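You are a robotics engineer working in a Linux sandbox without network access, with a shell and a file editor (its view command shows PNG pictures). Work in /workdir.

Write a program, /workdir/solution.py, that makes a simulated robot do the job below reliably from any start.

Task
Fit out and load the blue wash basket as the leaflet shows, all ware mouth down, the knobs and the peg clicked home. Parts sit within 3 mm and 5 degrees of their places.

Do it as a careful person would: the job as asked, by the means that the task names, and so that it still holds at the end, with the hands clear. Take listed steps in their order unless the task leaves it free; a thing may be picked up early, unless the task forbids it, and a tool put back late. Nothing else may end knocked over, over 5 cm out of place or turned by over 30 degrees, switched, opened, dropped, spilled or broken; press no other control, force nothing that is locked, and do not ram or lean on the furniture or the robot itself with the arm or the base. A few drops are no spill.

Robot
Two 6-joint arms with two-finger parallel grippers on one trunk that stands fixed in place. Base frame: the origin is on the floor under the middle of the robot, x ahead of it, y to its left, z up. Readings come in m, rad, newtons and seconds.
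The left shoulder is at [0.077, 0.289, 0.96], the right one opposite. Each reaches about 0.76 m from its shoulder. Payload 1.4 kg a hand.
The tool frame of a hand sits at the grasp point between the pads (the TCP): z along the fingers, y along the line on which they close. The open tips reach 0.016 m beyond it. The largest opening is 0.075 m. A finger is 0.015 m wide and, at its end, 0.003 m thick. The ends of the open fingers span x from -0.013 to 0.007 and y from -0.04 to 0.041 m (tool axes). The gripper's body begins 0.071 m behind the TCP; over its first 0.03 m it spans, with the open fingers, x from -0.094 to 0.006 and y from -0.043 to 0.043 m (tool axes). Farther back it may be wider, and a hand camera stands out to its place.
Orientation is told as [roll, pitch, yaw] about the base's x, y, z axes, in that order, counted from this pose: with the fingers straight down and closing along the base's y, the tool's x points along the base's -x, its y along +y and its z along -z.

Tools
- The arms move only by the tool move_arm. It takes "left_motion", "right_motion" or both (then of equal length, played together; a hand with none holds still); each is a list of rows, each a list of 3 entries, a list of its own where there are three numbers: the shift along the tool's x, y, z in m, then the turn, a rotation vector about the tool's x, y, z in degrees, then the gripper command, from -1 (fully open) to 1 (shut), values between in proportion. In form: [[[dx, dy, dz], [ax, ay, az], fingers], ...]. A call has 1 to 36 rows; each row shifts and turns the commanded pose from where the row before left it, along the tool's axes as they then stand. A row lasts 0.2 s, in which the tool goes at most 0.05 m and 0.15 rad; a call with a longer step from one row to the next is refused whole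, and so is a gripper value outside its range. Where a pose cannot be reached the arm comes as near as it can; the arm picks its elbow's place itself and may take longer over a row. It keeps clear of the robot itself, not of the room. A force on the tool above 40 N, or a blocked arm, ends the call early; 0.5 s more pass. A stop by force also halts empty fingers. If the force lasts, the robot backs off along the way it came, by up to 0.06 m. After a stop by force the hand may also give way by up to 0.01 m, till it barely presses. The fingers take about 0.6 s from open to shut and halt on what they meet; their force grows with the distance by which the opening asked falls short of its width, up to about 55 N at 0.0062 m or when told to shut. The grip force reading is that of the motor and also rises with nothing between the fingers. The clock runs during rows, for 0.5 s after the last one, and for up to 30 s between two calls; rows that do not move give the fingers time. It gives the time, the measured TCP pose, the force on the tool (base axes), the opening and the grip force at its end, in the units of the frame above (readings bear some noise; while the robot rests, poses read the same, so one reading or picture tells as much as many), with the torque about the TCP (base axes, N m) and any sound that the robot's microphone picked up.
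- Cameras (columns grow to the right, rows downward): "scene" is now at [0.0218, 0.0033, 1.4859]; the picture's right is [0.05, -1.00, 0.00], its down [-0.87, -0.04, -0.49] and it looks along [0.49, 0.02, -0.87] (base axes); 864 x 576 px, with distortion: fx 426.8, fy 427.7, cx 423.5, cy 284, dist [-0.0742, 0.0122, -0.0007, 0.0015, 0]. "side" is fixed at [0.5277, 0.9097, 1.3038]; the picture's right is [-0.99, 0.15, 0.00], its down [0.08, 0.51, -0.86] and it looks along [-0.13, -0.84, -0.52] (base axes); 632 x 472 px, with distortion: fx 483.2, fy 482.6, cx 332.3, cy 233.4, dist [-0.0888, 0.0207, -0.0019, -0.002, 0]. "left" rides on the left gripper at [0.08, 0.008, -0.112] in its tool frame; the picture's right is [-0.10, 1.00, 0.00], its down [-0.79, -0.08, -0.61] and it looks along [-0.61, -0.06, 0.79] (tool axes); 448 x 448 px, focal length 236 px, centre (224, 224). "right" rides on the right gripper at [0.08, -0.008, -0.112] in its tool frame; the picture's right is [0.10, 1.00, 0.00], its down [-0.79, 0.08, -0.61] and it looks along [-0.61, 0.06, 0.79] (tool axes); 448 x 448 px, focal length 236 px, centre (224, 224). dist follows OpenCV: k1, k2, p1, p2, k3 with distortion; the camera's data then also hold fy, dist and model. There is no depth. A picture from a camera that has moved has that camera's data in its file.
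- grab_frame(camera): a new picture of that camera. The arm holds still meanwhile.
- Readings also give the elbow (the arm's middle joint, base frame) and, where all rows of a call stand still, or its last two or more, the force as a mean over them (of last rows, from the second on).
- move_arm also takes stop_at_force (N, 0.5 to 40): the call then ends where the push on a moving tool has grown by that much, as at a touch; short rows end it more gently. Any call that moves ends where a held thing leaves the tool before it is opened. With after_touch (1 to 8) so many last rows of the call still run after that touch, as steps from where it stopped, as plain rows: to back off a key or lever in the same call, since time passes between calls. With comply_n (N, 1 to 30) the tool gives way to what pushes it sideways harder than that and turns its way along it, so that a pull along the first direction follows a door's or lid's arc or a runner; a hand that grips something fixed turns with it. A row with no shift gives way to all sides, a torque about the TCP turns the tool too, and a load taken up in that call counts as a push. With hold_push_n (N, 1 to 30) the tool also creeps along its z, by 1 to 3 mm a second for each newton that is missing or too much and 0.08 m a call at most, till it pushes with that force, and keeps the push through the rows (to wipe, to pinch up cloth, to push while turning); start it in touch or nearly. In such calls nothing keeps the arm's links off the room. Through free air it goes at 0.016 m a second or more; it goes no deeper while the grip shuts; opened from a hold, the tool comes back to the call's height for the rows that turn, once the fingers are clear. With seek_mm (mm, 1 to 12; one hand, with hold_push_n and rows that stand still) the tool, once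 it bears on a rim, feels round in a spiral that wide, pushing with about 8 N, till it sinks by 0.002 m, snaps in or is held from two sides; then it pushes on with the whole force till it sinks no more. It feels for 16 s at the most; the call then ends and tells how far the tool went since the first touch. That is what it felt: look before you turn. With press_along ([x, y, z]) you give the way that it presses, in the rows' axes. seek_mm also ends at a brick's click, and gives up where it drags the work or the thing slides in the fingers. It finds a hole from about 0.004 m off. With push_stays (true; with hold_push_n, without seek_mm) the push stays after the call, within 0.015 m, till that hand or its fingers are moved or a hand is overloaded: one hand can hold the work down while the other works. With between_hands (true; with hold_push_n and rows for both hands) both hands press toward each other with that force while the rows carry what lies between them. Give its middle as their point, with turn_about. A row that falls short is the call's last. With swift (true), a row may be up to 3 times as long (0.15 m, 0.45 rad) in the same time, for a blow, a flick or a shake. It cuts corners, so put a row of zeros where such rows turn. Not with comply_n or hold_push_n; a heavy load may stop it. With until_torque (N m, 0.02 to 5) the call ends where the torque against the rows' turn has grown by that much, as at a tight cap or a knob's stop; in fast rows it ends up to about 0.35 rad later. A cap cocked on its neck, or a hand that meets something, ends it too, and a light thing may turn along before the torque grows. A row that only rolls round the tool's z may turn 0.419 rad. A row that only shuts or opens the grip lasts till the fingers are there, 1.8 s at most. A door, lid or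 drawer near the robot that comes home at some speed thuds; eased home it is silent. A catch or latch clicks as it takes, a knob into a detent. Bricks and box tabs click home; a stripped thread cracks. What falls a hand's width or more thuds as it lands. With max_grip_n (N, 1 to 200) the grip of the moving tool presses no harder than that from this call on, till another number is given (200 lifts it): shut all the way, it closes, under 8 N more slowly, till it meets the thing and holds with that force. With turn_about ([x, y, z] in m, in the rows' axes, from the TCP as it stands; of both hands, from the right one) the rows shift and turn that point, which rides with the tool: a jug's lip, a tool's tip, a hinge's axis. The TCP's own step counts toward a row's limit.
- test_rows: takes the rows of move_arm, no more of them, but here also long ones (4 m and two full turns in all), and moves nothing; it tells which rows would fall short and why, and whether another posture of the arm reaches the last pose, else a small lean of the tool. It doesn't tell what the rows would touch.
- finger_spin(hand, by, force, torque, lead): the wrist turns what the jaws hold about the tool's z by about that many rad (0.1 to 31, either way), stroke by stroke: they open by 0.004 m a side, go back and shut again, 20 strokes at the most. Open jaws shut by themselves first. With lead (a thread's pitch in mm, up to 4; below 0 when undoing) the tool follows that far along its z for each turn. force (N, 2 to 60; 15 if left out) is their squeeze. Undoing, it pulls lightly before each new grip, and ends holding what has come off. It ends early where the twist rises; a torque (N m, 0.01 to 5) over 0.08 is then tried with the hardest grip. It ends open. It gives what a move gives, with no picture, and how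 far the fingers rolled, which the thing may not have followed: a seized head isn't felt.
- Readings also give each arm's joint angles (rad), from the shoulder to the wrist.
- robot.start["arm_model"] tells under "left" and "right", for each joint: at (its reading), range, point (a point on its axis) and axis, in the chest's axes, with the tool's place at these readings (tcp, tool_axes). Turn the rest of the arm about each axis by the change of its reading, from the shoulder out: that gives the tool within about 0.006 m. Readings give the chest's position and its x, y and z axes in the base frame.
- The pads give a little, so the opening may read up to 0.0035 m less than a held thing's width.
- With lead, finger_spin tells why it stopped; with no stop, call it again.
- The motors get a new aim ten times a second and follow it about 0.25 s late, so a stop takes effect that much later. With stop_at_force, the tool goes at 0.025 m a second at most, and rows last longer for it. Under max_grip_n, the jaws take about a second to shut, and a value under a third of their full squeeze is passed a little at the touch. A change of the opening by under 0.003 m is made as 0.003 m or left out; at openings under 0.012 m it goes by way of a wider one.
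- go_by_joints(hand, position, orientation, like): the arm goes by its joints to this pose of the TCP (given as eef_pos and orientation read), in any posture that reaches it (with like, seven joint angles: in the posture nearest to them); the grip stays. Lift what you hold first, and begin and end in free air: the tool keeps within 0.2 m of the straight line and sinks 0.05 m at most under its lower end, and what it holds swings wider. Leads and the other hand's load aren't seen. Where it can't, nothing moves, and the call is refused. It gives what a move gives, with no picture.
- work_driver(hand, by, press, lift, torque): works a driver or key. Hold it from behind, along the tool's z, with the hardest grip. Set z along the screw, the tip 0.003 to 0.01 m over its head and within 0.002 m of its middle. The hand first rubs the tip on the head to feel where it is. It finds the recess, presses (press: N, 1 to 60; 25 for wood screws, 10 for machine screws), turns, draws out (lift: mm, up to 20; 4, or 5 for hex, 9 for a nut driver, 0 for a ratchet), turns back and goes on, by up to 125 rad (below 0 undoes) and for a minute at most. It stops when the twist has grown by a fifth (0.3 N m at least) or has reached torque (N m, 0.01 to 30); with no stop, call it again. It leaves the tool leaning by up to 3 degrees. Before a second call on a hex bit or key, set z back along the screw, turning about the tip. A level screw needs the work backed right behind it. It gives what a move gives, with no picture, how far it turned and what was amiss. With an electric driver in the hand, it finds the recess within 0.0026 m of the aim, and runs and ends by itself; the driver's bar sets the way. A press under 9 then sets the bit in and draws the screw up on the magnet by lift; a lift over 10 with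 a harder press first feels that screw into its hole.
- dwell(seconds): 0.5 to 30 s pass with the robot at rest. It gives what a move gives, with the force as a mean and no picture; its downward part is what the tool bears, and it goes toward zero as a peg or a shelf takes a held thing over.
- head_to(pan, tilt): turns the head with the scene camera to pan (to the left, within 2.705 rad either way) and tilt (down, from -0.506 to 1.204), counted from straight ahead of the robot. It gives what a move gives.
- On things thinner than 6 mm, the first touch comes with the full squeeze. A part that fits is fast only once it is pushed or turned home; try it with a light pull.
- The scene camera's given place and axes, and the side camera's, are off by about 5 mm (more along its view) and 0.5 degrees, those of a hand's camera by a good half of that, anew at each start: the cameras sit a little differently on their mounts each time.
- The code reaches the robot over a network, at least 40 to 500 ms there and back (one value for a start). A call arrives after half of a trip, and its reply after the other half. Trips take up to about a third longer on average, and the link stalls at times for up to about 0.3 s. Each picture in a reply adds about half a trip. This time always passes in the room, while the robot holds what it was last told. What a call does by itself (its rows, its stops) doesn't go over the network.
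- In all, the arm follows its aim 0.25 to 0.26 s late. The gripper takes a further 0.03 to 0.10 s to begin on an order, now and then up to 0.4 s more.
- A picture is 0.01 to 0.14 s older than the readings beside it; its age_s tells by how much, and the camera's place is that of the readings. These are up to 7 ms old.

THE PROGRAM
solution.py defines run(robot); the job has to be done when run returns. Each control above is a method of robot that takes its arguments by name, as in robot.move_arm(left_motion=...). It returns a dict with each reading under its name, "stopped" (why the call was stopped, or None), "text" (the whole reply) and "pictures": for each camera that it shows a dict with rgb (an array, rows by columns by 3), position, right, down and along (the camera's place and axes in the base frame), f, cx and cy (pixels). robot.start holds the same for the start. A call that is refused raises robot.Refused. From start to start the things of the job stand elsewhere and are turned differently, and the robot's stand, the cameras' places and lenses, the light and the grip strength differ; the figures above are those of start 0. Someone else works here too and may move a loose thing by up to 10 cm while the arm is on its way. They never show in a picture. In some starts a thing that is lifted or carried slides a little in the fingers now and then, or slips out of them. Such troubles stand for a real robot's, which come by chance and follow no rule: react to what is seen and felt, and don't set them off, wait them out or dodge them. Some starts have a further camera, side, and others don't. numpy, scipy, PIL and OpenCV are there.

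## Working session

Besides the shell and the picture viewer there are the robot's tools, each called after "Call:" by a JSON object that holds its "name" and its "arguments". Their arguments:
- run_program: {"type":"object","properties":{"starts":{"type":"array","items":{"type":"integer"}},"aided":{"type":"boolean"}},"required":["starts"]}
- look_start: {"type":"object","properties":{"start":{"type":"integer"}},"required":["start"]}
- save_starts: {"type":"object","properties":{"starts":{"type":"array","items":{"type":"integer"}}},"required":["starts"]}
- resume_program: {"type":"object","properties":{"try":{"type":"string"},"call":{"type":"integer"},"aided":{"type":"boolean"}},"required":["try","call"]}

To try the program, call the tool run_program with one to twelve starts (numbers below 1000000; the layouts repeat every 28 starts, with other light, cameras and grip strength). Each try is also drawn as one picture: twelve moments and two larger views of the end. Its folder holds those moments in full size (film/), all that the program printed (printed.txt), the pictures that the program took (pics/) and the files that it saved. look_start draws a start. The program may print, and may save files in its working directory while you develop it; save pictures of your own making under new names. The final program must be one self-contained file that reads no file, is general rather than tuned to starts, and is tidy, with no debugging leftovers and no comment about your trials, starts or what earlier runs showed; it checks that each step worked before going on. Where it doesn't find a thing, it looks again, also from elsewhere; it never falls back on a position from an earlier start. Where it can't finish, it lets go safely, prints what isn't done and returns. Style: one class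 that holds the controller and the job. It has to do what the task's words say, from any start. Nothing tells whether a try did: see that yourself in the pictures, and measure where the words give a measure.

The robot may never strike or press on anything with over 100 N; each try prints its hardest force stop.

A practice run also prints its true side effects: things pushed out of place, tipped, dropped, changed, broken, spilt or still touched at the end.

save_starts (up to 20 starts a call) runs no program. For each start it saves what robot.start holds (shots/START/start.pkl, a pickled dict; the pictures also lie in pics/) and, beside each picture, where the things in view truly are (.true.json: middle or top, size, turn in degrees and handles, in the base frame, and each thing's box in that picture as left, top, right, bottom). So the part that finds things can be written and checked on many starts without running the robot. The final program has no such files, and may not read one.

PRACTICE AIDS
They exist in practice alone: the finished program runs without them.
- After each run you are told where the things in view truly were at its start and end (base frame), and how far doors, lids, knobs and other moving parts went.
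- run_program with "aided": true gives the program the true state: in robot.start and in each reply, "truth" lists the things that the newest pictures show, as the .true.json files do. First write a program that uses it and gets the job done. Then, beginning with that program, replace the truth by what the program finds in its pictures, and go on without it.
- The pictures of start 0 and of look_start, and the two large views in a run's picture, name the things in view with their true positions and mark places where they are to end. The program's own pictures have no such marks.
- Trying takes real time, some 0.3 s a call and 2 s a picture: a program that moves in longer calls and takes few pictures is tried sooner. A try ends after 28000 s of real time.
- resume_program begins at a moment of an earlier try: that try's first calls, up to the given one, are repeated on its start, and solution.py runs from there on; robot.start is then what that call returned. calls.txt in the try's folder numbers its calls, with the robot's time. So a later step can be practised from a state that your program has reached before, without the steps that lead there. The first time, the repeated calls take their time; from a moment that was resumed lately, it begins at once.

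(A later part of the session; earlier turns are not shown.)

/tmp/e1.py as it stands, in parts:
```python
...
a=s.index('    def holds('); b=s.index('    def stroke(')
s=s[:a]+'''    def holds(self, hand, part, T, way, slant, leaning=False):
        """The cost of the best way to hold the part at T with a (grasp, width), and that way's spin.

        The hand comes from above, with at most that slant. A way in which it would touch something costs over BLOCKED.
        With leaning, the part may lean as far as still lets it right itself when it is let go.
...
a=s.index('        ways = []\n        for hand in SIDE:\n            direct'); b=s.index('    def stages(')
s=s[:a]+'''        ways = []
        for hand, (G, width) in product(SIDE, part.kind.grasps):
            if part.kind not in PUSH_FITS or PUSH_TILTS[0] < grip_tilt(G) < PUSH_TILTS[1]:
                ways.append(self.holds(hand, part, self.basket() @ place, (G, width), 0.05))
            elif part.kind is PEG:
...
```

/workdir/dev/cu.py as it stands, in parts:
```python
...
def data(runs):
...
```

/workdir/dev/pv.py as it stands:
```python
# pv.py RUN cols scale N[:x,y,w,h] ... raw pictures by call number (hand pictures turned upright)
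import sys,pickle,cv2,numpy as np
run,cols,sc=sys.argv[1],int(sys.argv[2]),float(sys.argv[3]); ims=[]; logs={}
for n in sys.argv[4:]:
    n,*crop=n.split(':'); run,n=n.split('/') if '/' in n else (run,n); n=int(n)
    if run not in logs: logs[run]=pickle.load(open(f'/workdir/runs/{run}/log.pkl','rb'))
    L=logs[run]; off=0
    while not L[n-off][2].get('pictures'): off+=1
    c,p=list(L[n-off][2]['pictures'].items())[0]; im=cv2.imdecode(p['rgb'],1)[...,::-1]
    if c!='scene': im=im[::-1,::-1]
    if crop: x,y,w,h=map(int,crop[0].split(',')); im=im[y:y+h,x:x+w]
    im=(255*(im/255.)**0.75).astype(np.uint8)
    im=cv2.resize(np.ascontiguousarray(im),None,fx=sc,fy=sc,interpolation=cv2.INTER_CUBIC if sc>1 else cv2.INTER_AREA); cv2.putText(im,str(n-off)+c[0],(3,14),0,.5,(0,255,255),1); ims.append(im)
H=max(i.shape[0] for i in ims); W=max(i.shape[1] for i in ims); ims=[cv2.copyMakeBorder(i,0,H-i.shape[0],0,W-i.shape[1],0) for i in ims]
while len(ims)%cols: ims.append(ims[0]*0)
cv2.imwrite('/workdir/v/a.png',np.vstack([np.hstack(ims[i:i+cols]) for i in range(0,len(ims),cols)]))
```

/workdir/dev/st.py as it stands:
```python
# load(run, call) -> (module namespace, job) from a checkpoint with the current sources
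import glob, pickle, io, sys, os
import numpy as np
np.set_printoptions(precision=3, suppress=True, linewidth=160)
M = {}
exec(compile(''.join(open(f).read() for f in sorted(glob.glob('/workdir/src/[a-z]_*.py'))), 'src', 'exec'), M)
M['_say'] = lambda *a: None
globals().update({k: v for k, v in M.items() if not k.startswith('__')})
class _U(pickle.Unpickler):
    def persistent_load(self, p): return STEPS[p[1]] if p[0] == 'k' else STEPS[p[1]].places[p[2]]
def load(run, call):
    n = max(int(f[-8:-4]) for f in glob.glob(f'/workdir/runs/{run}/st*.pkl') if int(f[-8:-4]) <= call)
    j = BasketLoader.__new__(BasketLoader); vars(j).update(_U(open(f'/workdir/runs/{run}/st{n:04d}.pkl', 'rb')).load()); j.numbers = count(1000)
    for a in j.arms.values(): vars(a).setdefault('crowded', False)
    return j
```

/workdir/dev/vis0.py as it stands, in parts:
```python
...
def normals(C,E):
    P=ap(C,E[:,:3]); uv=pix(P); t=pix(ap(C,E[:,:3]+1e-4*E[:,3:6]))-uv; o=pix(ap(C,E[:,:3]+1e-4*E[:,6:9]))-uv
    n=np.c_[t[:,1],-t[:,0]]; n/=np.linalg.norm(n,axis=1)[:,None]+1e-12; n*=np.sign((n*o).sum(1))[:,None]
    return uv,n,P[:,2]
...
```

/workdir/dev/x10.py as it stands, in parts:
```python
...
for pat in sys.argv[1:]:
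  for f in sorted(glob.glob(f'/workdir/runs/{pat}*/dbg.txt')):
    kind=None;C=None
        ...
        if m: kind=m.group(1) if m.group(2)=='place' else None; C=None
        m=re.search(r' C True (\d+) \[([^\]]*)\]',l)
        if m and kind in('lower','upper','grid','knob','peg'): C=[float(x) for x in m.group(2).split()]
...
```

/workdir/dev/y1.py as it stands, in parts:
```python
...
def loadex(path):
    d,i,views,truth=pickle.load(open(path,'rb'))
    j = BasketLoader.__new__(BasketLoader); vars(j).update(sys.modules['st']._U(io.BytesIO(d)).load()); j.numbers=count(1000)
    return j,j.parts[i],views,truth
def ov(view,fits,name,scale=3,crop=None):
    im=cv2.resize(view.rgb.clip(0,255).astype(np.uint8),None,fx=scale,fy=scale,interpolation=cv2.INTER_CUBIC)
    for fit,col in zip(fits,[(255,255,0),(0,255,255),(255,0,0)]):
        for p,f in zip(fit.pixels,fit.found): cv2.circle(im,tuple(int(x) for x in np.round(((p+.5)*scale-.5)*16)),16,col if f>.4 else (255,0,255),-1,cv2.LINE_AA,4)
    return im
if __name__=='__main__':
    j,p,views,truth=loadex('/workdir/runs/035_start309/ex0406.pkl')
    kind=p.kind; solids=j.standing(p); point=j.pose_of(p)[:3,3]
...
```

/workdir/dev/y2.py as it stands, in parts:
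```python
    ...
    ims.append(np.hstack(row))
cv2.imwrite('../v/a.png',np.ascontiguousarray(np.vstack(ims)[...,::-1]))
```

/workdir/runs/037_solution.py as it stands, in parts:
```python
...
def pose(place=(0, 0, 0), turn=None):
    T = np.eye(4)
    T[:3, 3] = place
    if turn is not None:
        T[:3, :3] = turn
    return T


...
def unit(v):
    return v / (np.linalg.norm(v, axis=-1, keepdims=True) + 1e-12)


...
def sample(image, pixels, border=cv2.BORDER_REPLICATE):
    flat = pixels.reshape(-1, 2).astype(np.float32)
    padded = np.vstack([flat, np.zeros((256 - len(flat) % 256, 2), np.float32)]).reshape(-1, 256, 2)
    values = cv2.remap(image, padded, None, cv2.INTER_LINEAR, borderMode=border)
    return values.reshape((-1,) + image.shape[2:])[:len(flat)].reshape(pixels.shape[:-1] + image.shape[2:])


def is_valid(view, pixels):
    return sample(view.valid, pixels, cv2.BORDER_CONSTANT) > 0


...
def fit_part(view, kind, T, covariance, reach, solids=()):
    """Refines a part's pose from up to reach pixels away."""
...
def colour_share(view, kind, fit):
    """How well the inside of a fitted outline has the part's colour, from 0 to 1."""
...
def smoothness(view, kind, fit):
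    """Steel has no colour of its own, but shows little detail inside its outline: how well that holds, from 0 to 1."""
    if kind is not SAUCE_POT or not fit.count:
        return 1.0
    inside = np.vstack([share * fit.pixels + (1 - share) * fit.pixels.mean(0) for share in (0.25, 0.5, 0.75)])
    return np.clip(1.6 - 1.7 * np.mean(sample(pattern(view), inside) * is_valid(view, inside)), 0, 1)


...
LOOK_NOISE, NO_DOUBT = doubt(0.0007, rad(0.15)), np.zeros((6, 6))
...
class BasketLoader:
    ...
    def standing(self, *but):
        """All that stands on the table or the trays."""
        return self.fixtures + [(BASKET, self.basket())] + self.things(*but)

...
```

```bash
cd /workdir/dev; cat > y13.py <<'E'
from y1 import *
import re
def soft(v,fit):
    c=fit.pixels.mean(0); pts=np.vstack([c+s*(fit.pixels-c) for s in (.2,.45,.7)]); pts=pts[is_valid(v,pts)]
    g=np.hypot(*np.gradient(cv2.GaussianBlur(v.rgb.mean(2),(0,0),1.5)))*sample(np.ones((4,4),np.float32),np.zeros((1,2)))[0]
    x=sample(g,pts); return [np.percentile(x,30),np.median(x)]
ims=[]; data=[]
for f in sorted(glob.glob('/workdir/runs/037*/ex*.pkl'))+sorted(glob.glob('/workdir/runs/035*/ex*.pkl')):
    n=int(f[-8:-4]); line=[l for l in open(os.path.dirname(f)+'/dbg.txt') if l.startswith('%d|'%n) and 'examine sauce pot True' in l]
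    if not line or '035_start309' in f and n>460: continue
    j,p,views,truth=loadex(f); a=[list(map(float,x.split())) for x in re.findall(r'\[([^\]]*)\]',line[0])]
    z=unit(np.array(a[1])); x=unit(np.cross([.1,1,.2],z)); T=pose(np.array(a[0])/1e3,np.c_[x,np.cross(z,x),z])
    fits=[fit_part(v,p.kind,T,3*LOOK_NOISE,5,j.standing(p)) for v in views]
    if not all(x.count for x in fits): continue
    data.append((f,T))
    print(len(ims),f[23:26],n,' | '.join('%.2f c%.2f s%.2f g%.1f %.1f'%(x.score,colour_share(v,p.kind,x),smoothness(v,p.kind,x),*soft(v,x)) for v,x in zip(views,fits)))
    v,x=views[0],fits[0]; c=x.pixels.mean(0); im=cv2.getRectSubPix(ov(v,[Record(pixels=x.pixels[::4],found=x.found[::4])],'',1),(150,150),tuple(map(float,c)))[::-1,::-1].copy()
    cv2.putText(im,str(len(ims)),(2,14),0,.5,(255,255,0),1); ims.append(im)
pickle.dump(data,open('steel2.pkl','wb'))
ims+=[ims[0]*0]*(-len(ims)%9); cv2.imwrite('../v/a.png',np.vstack([np.hstack(ims[i:i+9]) for i in range(0,len(ims),9)])[...,::-1].copy())
E
OMP_NUM_THREADS=1 python3 y13.py
```

```text
0 314 176 0.54 c0.75 s1.00 g3.5 5.4 | 0.72 c0.77 s1.00 g1.3 3.8
1 314 197 0.81 c1.00 s1.00 g1.9 3.3 | 0.71 c1.00 s1.00 g1.9 3.0
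2 314 600 0.43 c1.00 s1.00 g0.4 0.8 | 0.56 c1.00 s1.00 g0.5 0.8
3 314 620 0.34 c1.00 s1.00 g0.6 0.8 | 0.56 c1.00 s1.00 g2.1 5.2
4 314 634 0.38 c1.00 s1.00 g0.5 0.9 | 0.50 c1.00 s1.00 g1.2 1.9
5 314 644 0.68 c1.00 s1.00 g1.1 1.4 | 0.51 c1.00 s1.00 g1.0 1.6
6 314 652 0.36 c1.00 s1.00 g0.4 0.7 | 0.56 c1.00 s1.00 g3.9 5.6
7 316 173 0.76 c1.00 s1.00 g2.5 5.6 | 0.78 c0.93 s1.00 g3.7 5.5
8 316 253 0.89 c1.00 s1.00 g1.9 3.2 | 0.79 c1.00 s1.00 g2.8 4.6
9 316 290 0.64 c1.00 s1.00 g1.5 2.5 | 0.69 c0.95 s1.00 g1.6 2.5
10 316 304 0.73 c0.97 s1.00 g1.3 2.4 | 0.66 c1.00 s1.00 g1.9 3.0
11 316 322 0.61 c1.00 s1.00 g1.3 2.4 | 0.60 c1.00 s1.00 g1.6 2.6
12 316 361 0.79 c0.93 s1.00 g0.6 0.9 | 0.72 c0.87 s1.00 g0.8 1.2
13 316 393 0.82 c1.00 s1.00 g0.7 1.2 | 0.83 c1.00 s1.00 g1.9 4.9
14 316 431 0.71 c0.79 s1.00 g1.6 2.2 | 0.58 c0.75 s1.00 g0.9 1.6
15 316 454 0.65 c1.00 s1.00 g2.0 3.5 | 0.76 c1.00 s1.00 g1.0 3.1
16 316 486 0.91 c1.00 s1.00 g2.7 5.9 | 0.83 c1.00 s1.00 g2.7 4.5
17 318 180 0.80 c0.93 s1.00 g2.0 3.6 | 0.77 c0.93 s1.00 g2.3 4.0
18 318 288 0.50 c1.00 s1.00 g1.6 2.0 | 0.50 c1.00 s1.00 g1.9 2.7
19 318 303 0.54 c1.00 s1.00 g1.3 1.8 | 0.37 c1.00 s1.00 g1.5 1.9
20 318 317 0.55 c1.00 s1.00 g1.2 1.8 | 0.52 c1.00 s1.00 g2.1 2.6
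21 318 329 0.50 c1.00 s1.00 g1.5 1.9 | 0.51 c1.00 s1.00 g2.1 2.8
22 318 342 0.52 c1.00 s1.00 g1.3 1.9 | 0.50 c1.00 s1.00 g2.1 2.8
23 318 354 0.52 c1.00 s1.00 g1.4 2.1 | 0.50 c1.00 s1.00 g1.9 2.5
24 318 366 0.54 c1.00 s1.00 g1.4 1.9 | 0.50 c1.00 s1.00 g2.0 2.7
25 318 378 0.55 c1.00 s0.84 g2.1 3.8 | 0.61 c1.00 s0.96 g1.8 3.1
26 318 390 0.53 c1.00 s1.00 g1.1 1.3 | 0.50 c1.00 s1.00 g1.8 2.2
27 318 408 0.37 c0.96 s1.00 g2.0 2.9 | 0.71 c1.00 s1.00 g1.2 2.1
28 319 166 0.54 c1.00 s1.00 g1.5 2.7 | 0.37 c1.00 s1.00 g1.1 1.6
29 319 186 0.54 c1.00 s1.00 g1.4 2.7 | 0.37 c1.00 s1.00 g1.4 2.0
30 319 200 0.52 c1.00 s1.00 g1.6 3.1 | 0.41 c1.00 s1.00 g1.3 2.1
31 319 214 0.53 c1.00 s1.00 g1.5 2.6 | 0.44 c1.00 s1.00 g1.5 2.4
32 319 444 0.52 c1.00 s1.00 g1.2 1.4 | 0.45 c1.00 s1.00 g1.6 2.3
33 319 459 0.51 c1.00 s1.00 g1.2 1.6 | 0.46 c1.00 s1.00 g1.9 2.3
34 319 474 0.43 c1.00 s1.00 g0.3 0.4 | 0.58 c1.00 s1.00 g0.6 1.3
35 307 373 0.74 c1.00 s1.00 g1.8 3.6 | 0.80 c1.00 s1.00 g1.9 2.8
36 308 362 0.63 c1.00 s1.00 g2.3 4.2 | 0.92 c1.00 s1.00 g2.6 7.9
37 309 307 0.90 c1.00 s1.00 g1.7 3.3 | 0.80 c1.00 s1.00 g2.3 4.1
38 309 427 0.46 c1.00 s1.00 g0.7 1.5 | 0.48 c1.00 s0.63 g0.6 4.0
39 309 433 0.44 c1.00 s0.76 g0.8 2.9 | 0.50 c1.00 s0.06 g6.4 8.5
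40 309 441 0.54 c1.00 s0.67 g0.9 4.0 | 0.56 c1.00 s0.08 g6.6 9.5
41 309 457 0.49 c1.00 s0.75 g1.1 2.6 | 0.53 c1.00 s0.00 g7.3 9.7
42 310 428 0.82 c1.00 s1.00 g2.2 3.6 | 0.82 c1.00 s1.00 g1.9 2.8
```

View /workdir/v/a.png

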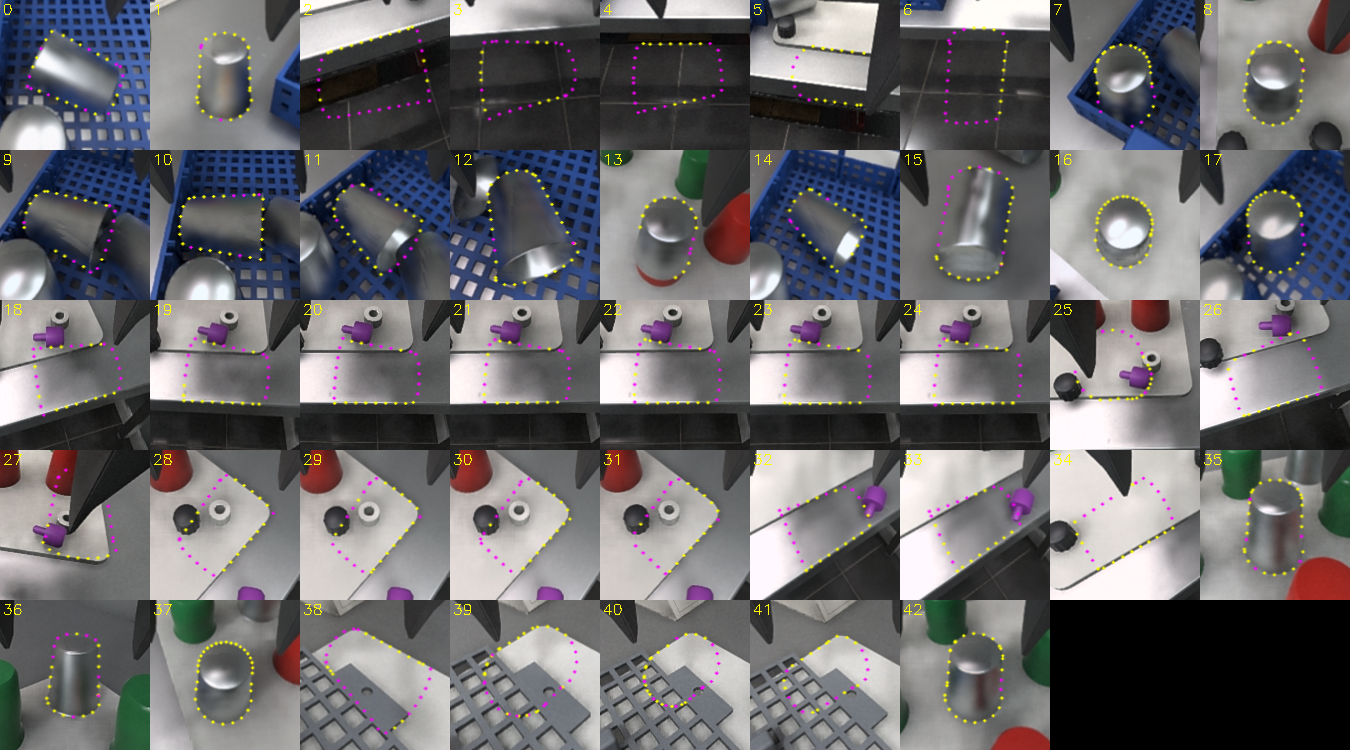

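```bash
cd /workdir/dev; cat > y14.py <<'E'
from y1 import *
def allround(fit,n=12):
    way=(np.arctan2(*fit.normals.T)*n/2/np.pi%n).astype(int)%n; c=np.bincount(way,minlength=n); m=np.bincount(way,fit.found,n)[c>0]/c[c>0]
    return m.mean(),np.sort(m)[:len(m)//2].mean()
if __name__=='__main__':
  D=pickle.load(open('steel2.pkl','rb'))+[('/workdir/runs/035_start309/ex0406.pkl',pose([.622,-.399,.779]))]; true={0,1,*range(7,18),35,36,37,42,43}; R=[]
  for i,(f,T) in enumerate(D):
    j,p,views,truth=loadex(f); fits=[fit_part(v,p.kind,T,3*LOOK_NOISE,5,j.standing(p)) for v in views]
    a=np.array([allround(x) for x in fits]); R.append((i in true,i,sum(x.score for x in fits),*a.sum(0),sum(x.score*colour_share(v,p.kind,x)*smoothness(v,p.kind,x) for v,x in zip(views,fits))))
  for t in (True,False):
    for k in (2,3,4,5): print(t,k,np.sort([round(r[k],2) for r in R if r[0]==t]))
E
OMP_NUM_THREADS=1 python3 y14.py; cd ..; python3 dev/pv.py 037_start314 2 0.8 262 265 273:250,100,400,300 >/dev/null; cp v/a.png v/b.png; python3 - <<'E'
import pickle,cv2,numpy as np
ims=[]
for run,n in (('037_start314',273),('037_start316',106),('037_start318',236),('037_start319',153),('037_start316',623),('037_start318',152)):
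    L=pickle.load(open(f'/workdir/runs/{run}/log.pkl','rb')); k=max(i for i in range(n+1) if L[i][0]=='grab_frame' and L[i][1]['camera']=='scene' and (n!=623 or i<607))
    im=cv2.imdecode(L[k][2]['pictures']['scene']['rgb'],1)[60:400,200:864,::-1].copy(); cv2.putText(im,f'{run} {k}',(2,14),0,.5,(0,255,255),1); ims.append(im)
cv2.imwrite('/workdir/v/a.png',np.vstack([np.hstack(ims[i:i+2]) for i in (0,2,4)]))
E
```

```text
True 2 [1.16 1.21 1.27 1.29 1.33 1.38 1.41 1.5  1.52 1.54 1.55 1.55 1.57 1.64 1.65 1.68 1.7  1.75]
True 3 [1.19 1.2  1.22 1.26 1.31 1.34 1.43 1.44 1.5  1.5  1.58 1.58 1.59 1.71 1.72 1.74 1.76 1.78]
True 4 [0.73 0.78 0.83 0.83 0.94 0.95 1.05 1.11 1.12 1.19 1.29 1.33 1.37 1.42 1.51 1.53 1.59 1.64]
True 5 [0.96 0.99 1.16 1.21 1.3  1.35 1.36 1.41 1.45 1.49 1.52 1.54 1.55 1.64 1.65 1.68 1.7  1.75]
False 2 [0.89 0.89 0.91 0.91 0.91 0.92 0.93 0.93 0.94 0.97 0.97 0.97 0.99 1.   1.01 1.02 1.02 1.02 1.02 1.03 1.04 1.07 1.08 1.1  1.16 1.19]
False 3 [0.61 0.68 0.69 0.71 0.71 0.71 0.71 0.73 0.73 0.75 0.81 0.83 0.83 0.84 0.84 0.85 0.85 0.86 0.88 0.9  0.93 0.94 0.96 1.02 1.08 1.1 ]
False 4 [0.19 0.24 0.25 0.26 0.26 0.27 0.27 0.28 0.29 0.29 0.31 0.33 0.33 0.34 0.34 0.35 0.38 0.41 0.42 0.42 0.44 0.44 0.55 0.58 0.67 0.74]
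False 5 [0.36 0.37 0.41 0.76 0.89 0.89 0.91 0.91 0.91 0.92 0.93 0.97 0.97 0.97 0.99 1.   1.01 1.02 1.02 1.02 1.03 1.04 1.05 1.07 1.07 1.19]
```

View /workdir/v/a.png

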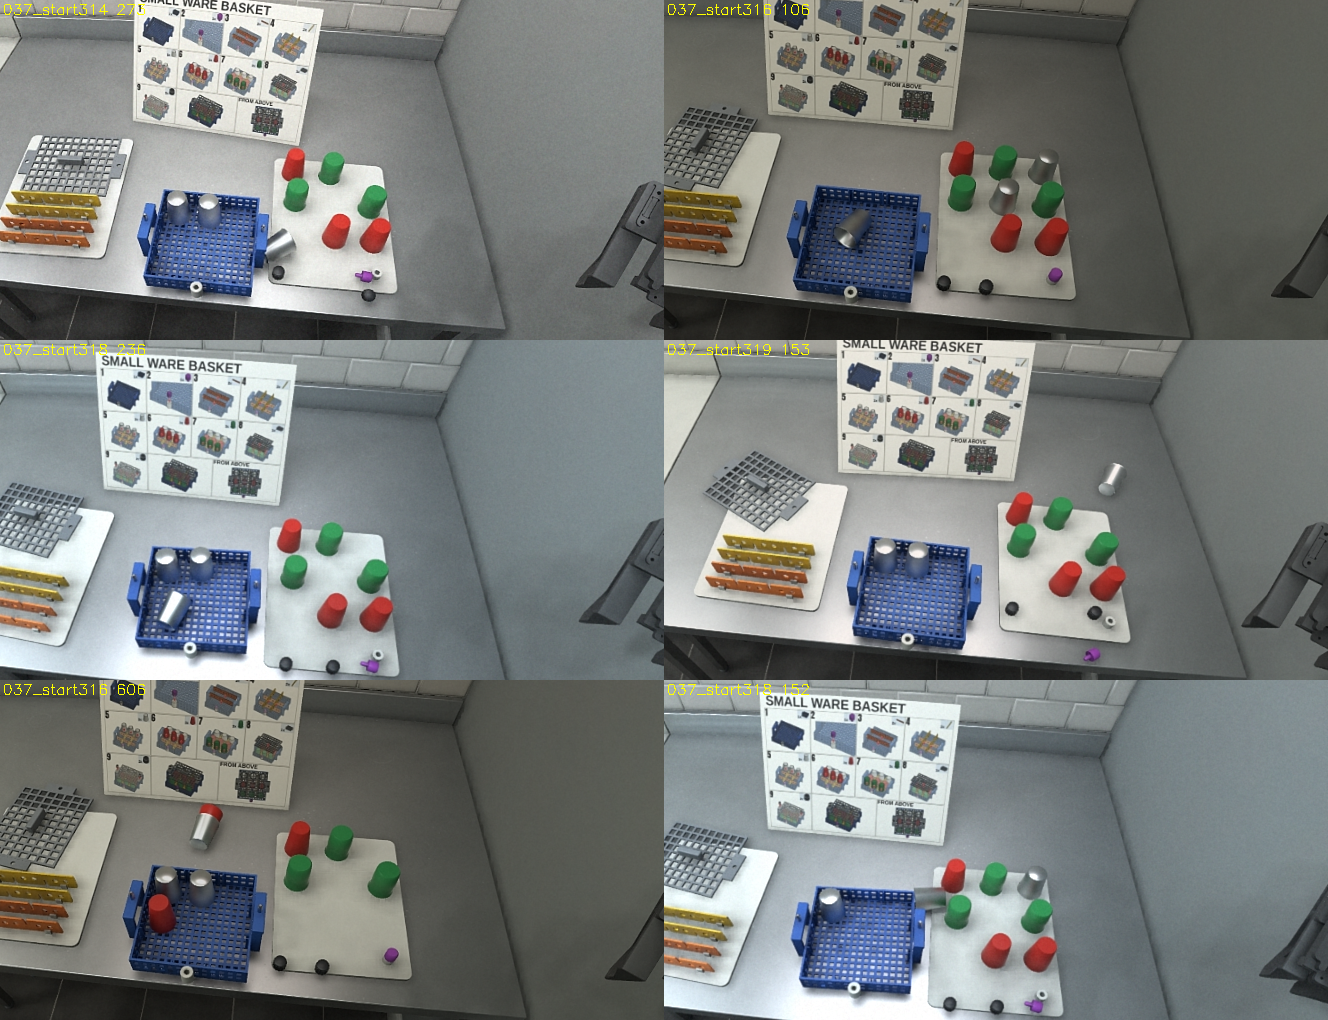

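View /workdir/v/b.png

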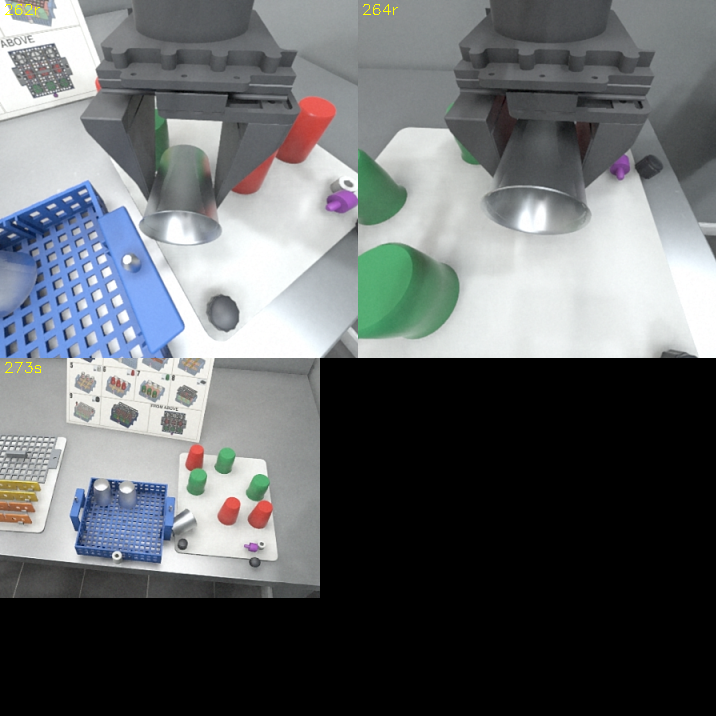

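```bash
cd /workdir; ls src; wc -l src/*.py; cat dev/y14.py; grep -n "def " src/*.py
```

```text
a_geom.py
b_shape.py
c_models.py
d_vision.py
e_find.py
f_control.py
g_plan.py
h_look.py
i_job.py
   142 src/a_geom.py
    97 src/b_shape.py
   214 src/c_models.py
   216 src/d_vision.py
   228 src/e_find.py
   280 src/f_control.py
   218 src/g_plan.py
   351 src/h_look.py
   485 src/i_job.py
  2231 total
from y1 import *
def allround(fit,n=12):
    way=(np.arctan2(*fit.normals.T)*n/2/np.pi%n).astype(int)%n; c=np.bincount(way,minlength=n); m=np.bincount(way,fit.found,n)[c>0]/c[c>0]
    return m.mean(),np.sort(m)[:len(m)//2].mean()
if __name__=='__main__':
  D=pickle.load(open('steel2.pkl','rb'))+[('/workdir/runs/035_start309/ex0406.pkl',pose([.622,-.399,.779]))]; true={0,1,*range(7,18),35,36,37,42,43}; R=[]
  for i,(f,T) in enumerate(D):
    j,p,views,truth=loadex(f); fits=[fit_part(v,p.kind,T,3*LOOK_NOISE,5,j.standing(p)) for v in views]
    a=np.array([allround(x) for x in fits]); R.append((i in true,i,sum(x.score for x in fits),*a.sum(0),sum(x.score*colour_share(v,p.kind,x)*smoothness(v,p.kind,x) for v,x in zip(views,fits))))
  for t in (True,False):
    for k in (2,3,4,5): print(t,k,np.sort([round(r[k],2) for r in R if r[0]==t]))
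src/a_geom.py:20:def rx(a):
src/a_geom.py:24:def ry(a):
src/a_geom.py:28:def rz(a):
src/a_geom.py:32:def pose(place=(0, 0, 0), turn=None):
src/a_geom.py:40:def inv(T):
src/a_geom.py:44:def apply(T, points):
src/a_geom.py:48:def shifted(T, by):
src/a_geom.py:52:def to_pose(x):
src/a_geom.py:56:def to_vector(T):
src/a_geom.py:60:def yaw_of(T):
src/a_geom.py:64:def wrap(a, period=2 * np.pi):
src/a_geom.py:68:def unit(v):
src/a_geom.py:72:def tool_axes(yaw, tilt=0.0):
src/a_geom.py:77:def level_path(a, b):
src/a_geom.py:84:def spread_out(points, gap):
src/a_geom.py:100:def links(hand, q):
src/a_geom.py:113:def forward(hand, q):
src/a_geom.py:117:def joint_path(a, b, step=0.085):
src/a_geom.py:124:def inverse(hand, T):
src/b_shape.py:7:def line_edges(a, b, outward, n):
src/b_shape.py:13:def frame_edges(x0, x1, y0, y1, z, nx, ny, sign=1):
src/b_shape.py:20:def circle(n):
src/b_shape.py:25:def box_corners(b):
src/b_shape.py:29:def round_corners(r, n=40):
src/b_shape.py:33:def shape(colour, boxes=(), rounds=(), hulls=None, edges=()):
src/b_shape.py:41:def surface(form):
src/b_shape.py:48:def hidden(eye, points, solids):
src/b_shape.py:68:def gaps(spheres, solids):
src/b_shape.py:73:def sphere_gaps(spheres, others):
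src/b_shape.py:79:def distance(points, solids):
src/c_models.py:15:def finger_hulls(opening):
src/c_models.py:28:def hand_spheres(hand, opening):
src/c_models.py:40:def hand_shape(opening):
src/c_models.py:49:def arm_spheres(hand, q):
src/c_models.py:98:def turned_shape(colour, heights, radii, middle):
src/c_models.py:103:def divider_shape(colour, slots):
src/c_models.py:105:    def plate(corners):
src/c_models.py:127:def grasp(height, tilt, along=0.0, yaw=0.0):
src/c_models.py:132:def grip_tilt(G):
src/c_models.py:137:def make_kind(name, form, grip_at, width, squeeze, entry, places, turn=0.0):
src/c_models.py:173:def ware_row(y):
src/c_models.py:207:def stroke_point(slope):
src/d_vision.py:12:def make_view(picture):
src/d_vision.py:31:def project(view, T, points):
src/d_vision.py:37:def on_plane(view, pixels, z):
src/d_vision.py:44:def sample(image, pixels, border=cv2.BORDER_REPLICATE):
src/d_vision.py:51:def is_valid(view, pixels):
src/d_vision.py:55:def contrast(view, colour):
src/d_vision.py:63:def colour_mask(view, colour):
src/d_vision.py:78:def sharp_edges(view, reach):
src/d_vision.py:88:def pattern(view):
src/d_vision.py:93:def fill_hull(image, pixels, value):
src/d_vision.py:98:def without(view, hulls, T, border=1):
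src/d_vision.py:107:def without_spheres(view, spheres):
src/d_vision.py:116:def outline(view, hulls, T, spacing=4.0):
src/d_vision.py:141:def edge_normals(view, edges, T):
src/d_vision.py:149:def find_edges(view, image, pixels, normals, reach):
src/d_vision.py:167:def doubt(shift, turn, T=None):
src/d_vision.py:173:def moved_doubt(covariance, T):
src/d_vision.py:180:def fit_edges(view, image, model, T, covariance, reaches, solids=(), prior=None, strong=20.0):
src/e_find.py:2:def visible_edges(view, edges, form):
src/e_find.py:4:    def model(T):
src/e_find.py:9:def fit_basket(view, T, covariance, solids=(), coarse=False):
src/e_find.py:27:def stray_share(view, T):
src/e_find.py:35:def find_basket(view, like=None):
src/e_find.py:55:def find_ring(view, T, reach):
src/e_find.py:65:def attitudes(kind, fallen):
src/e_find.py:73:def any_attitudes(kind, like):
src/e_find.py:82:def resting_height(kind, turn):
src/e_find.py:87:def scan(view, kind, turns, support, allowed):
src/e_find.py:121:def fit_part(view, kind, T, covariance, reach, solids=()):
src/e_find.py:142:def colour_share(view, kind, fit):
src/e_find.py:151:def smoothness(view, kind, fit):
src/e_find.py:159:def track_part(view, kind, T, covariance, loose, solids=()):
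src/e_find.py:178:def track_grid(view, T, covariance, solids):
src/e_find.py:185:def find_part(view, kind, turns, support, lift, allowed, known, fallen):
src/e_find.py:207:def scan_grid(view, z, allowed):
src/f_control.py:17:    def __init__(self, robot):
src/f_control.py:34:    def read_pose(self, hand):
src/f_control.py:38:    def errors(self, hand, state=None):
src/f_control.py:42:    def modelled_pose(self, hand, q, state=None):
src/f_control.py:46:    def tool(self, hand):
src/f_control.py:50:    def joints(self, hand, T):
src/f_control.py:56:    def opening(self, hand):
src/f_control.py:59:    def basket(self, state=None):
src/f_control.py:63:    def frame(self, name):
src/f_control.py:67:    def pose_of(self, part):
src/f_control.py:70:    def over_basket(self, point):
src/f_control.py:73:    def set_pose(self, part, T, frame=None):
src/f_control.py:77:    def held(self, hand):
src/f_control.py:80:    def things(self, *but):
src/f_control.py:83:    def loose_things(self, *but):
src/f_control.py:86:    def standing(self, *but):
src/f_control.py:90:    def obstacles(self, *but):
src/f_control.py:93:    def support(self, point):
src/f_control.py:100:    def take_joints(self, hand, q):
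src/f_control.py:105:    def take_reply(self, reply):
src/f_control.py:111:    def sync(self, hand):
src/f_control.py:120:    def send(self, hand, commands, **options):
src/f_control.py:147:    def make_way(self, hand):
src/f_control.py:154:    def drive(self, hand, path, rest=1, free=True):
src/f_control.py:176:    def glide(self, hand, T, speed=0.012, **options):
src/f_control.py:187:    def settle(self, hand, T, points, within):
src/f_control.py:197:    def creep(self, hand, T, point, clear):
src/f_control.py:218:    def push(self, hand, poses, point, forces):
src/f_control.py:229:    def press(self, hand, T, point, forces):
src/f_control.py:232:    def route(self, hand, T):
src/f_control.py:250:    def travel(self, hand, T):
src/f_control.py:270:    def park(self, hand):
src/f_control.py:275:    def set_fingers(self, hand, opening, **options):
src/g_plan.py:3:    def posture_cost(self, hand, T):
src/g_plan.py:14:    def raised(self, hand, T, height, slant=0.8):
src/g_plan.py:23:    def spheres(self, hand, poses, opening, part=None):
src/g_plan.py:34:    def other_arm(self, hand):
src/g_plan.py:38:    def holds(self, hand, part, T, way, slant, leaning=False):
src/g_plan.py:73:    def stroke(self, hand, held):
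src/g_plan.py:100:    def meeting(self, hand, part, held, place):
src/g_plan.py:122:    def endings(self, part, place):
src/g_plan.py:138:    def stages(self, part, lying):
src/g_plan.py:168:    def may_lean(self, part, stage):
src/g_plan.py:172:    def plan(self, parts, place):
src/g_plan.py:174:        def table(part, T, slant=0.05, leaning=False, after=None):
src/g_plan.py:179:        def leg(begin, end):
src/g_plan.py:214:    def stage_at(self, T):
src/h_look.py:3:    def look(self, hand):
src/h_look.py:21:    def watch(self, hand, part):
src/h_look.py:40:    def look_at(self, hand, point, away, yaw=0.0, tilt=0.0, part=None, aside=False):
src/h_look.py:58:        def clear(T):
src/h_look.py:69:    def match_basket(self, view):
src/h_look.py:89:    def sight_basket(self, view):
src/h_look.py:101:        def misfit(state):
src/h_look.py:117:    def sight_part(self, view, part, more_doubt, arm_doubt=NO_DOUBT):
src/h_look.py:145:    def refit_held(self, view, part, tilts, slide=0.002):
src/h_look.py:156:    def scene_views(self):
src/h_look.py:164:    def hand_views(self):
src/h_look.py:170:    def on_table(self, points):
src/h_look.py:176:    def collect(self, view, kind, allowed, fallen=False):
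src/h_look.py:178:        def unseen(points):
src/h_look.py:193:    def at_rest(self, part, T):
src/h_look.py:197:    def of_kind(self, kind):
src/h_look.py:200:    def placed(self, *kinds):
src/h_look.py:203:    def survey(self):
src/h_look.py:205:        def in_the_rows(points):
src/h_look.py:223:    def ware_rows(self):
src/h_look.py:234:    def place_trays(self):
src/h_look.py:246:    def locate_holder(self, hand):
src/h_look.py:252:    def search(self, kind):
src/h_look.py:257:    def find_basket_again(self, hand):
src/h_look.py:268:    def move_basket_estimate(self, B):
src/h_look.py:272:    def calibrate(self, hand):
src/h_look.py:283:    def align_with_head(self, hand):
src/h_look.py:292:    def likeliest_fit(self, part, views):
src/h_look.py:294:        def nearby(points):
src/h_look.py:319:    def examine(self, part):
src/h_look.py:348:    def neighbours(self, part, within):
src/i_job.py:3:    def basket_room(self, poses):
src/i_job.py:9:    def basket_spot(self, turns, wish):
src/i_job.py:17:    def basket_route(self, goal):
src/i_job.py:27:    def drag_basket(self, hand, route):
src/i_job.py:58:    def arrange_basket(self):
src/i_job.py:67:    def basket_near(self, T, shift, degrees):
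src/i_job.py:73:    def relax(self, hand):
src/i_job.py:78:    def back_off(self, hand, height=HOVER):
src/i_job.py:83:    def approach(self, move):
src/i_job.py:106:    def grip(self, move):
src/i_job.py:127:    def close_on(self, hand, part, G, width):
src/i_job.py:137:    def check_hold(self, hand, view=None):
src/i_job.py:151:    def observe(self, move):
src/i_job.py:164:    def goal(self, move, height, aside=(0, 0)):
src/i_job.py:168:    def offsets(self, move):
src/i_job.py:173:    def line_up(self, move, height, within, aside=(0, 0)):
src/i_job.py:176:    def way_to_hold(self, move, T, staging):
src/i_job.py:180:    def let_down(self, move, start, end, aside=(0, 0)):
src/i_job.py:186:    def carry(self, move, height):
src/i_job.py:202:    def swing_peg(self, move):
src/i_job.py:233:    def hand_over(self, move):
src/i_job.py:256:    def lower_ware(self, move):
src/i_job.py:274:    def thread(self, move):
src/i_job.py:296:    def take_home(self, move):
src/i_job.py:317:    def lift(self, move):
src/i_job.py:332:    def put(self, move):
src/i_job.py:344:    def set_aside(self, move):
src/i_job.py:358:    def put_down(self, hand):
src/i_job.py:366:    def let_go(self, move):
src/i_job.py:372:    def check_place(self, part, place, hand):
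src/i_job.py:399:    def open_places(self, kind):
src/i_job.py:404:    def next_move(self, kind):
src/i_job.py:413:    def take_stock(self, kind):
src/i_job.py:423:    def fit_one(self, kind):
src/i_job.py:445:    def do_step(self, kind):
src/i_job.py:451:    def inspect(self):
src/i_job.py:457:    def prepare(self):
src/i_job.py:467:    def work(self):
src/i_job.py:470:    def run(self):
src/i_job.py:484:def run(robot):
```

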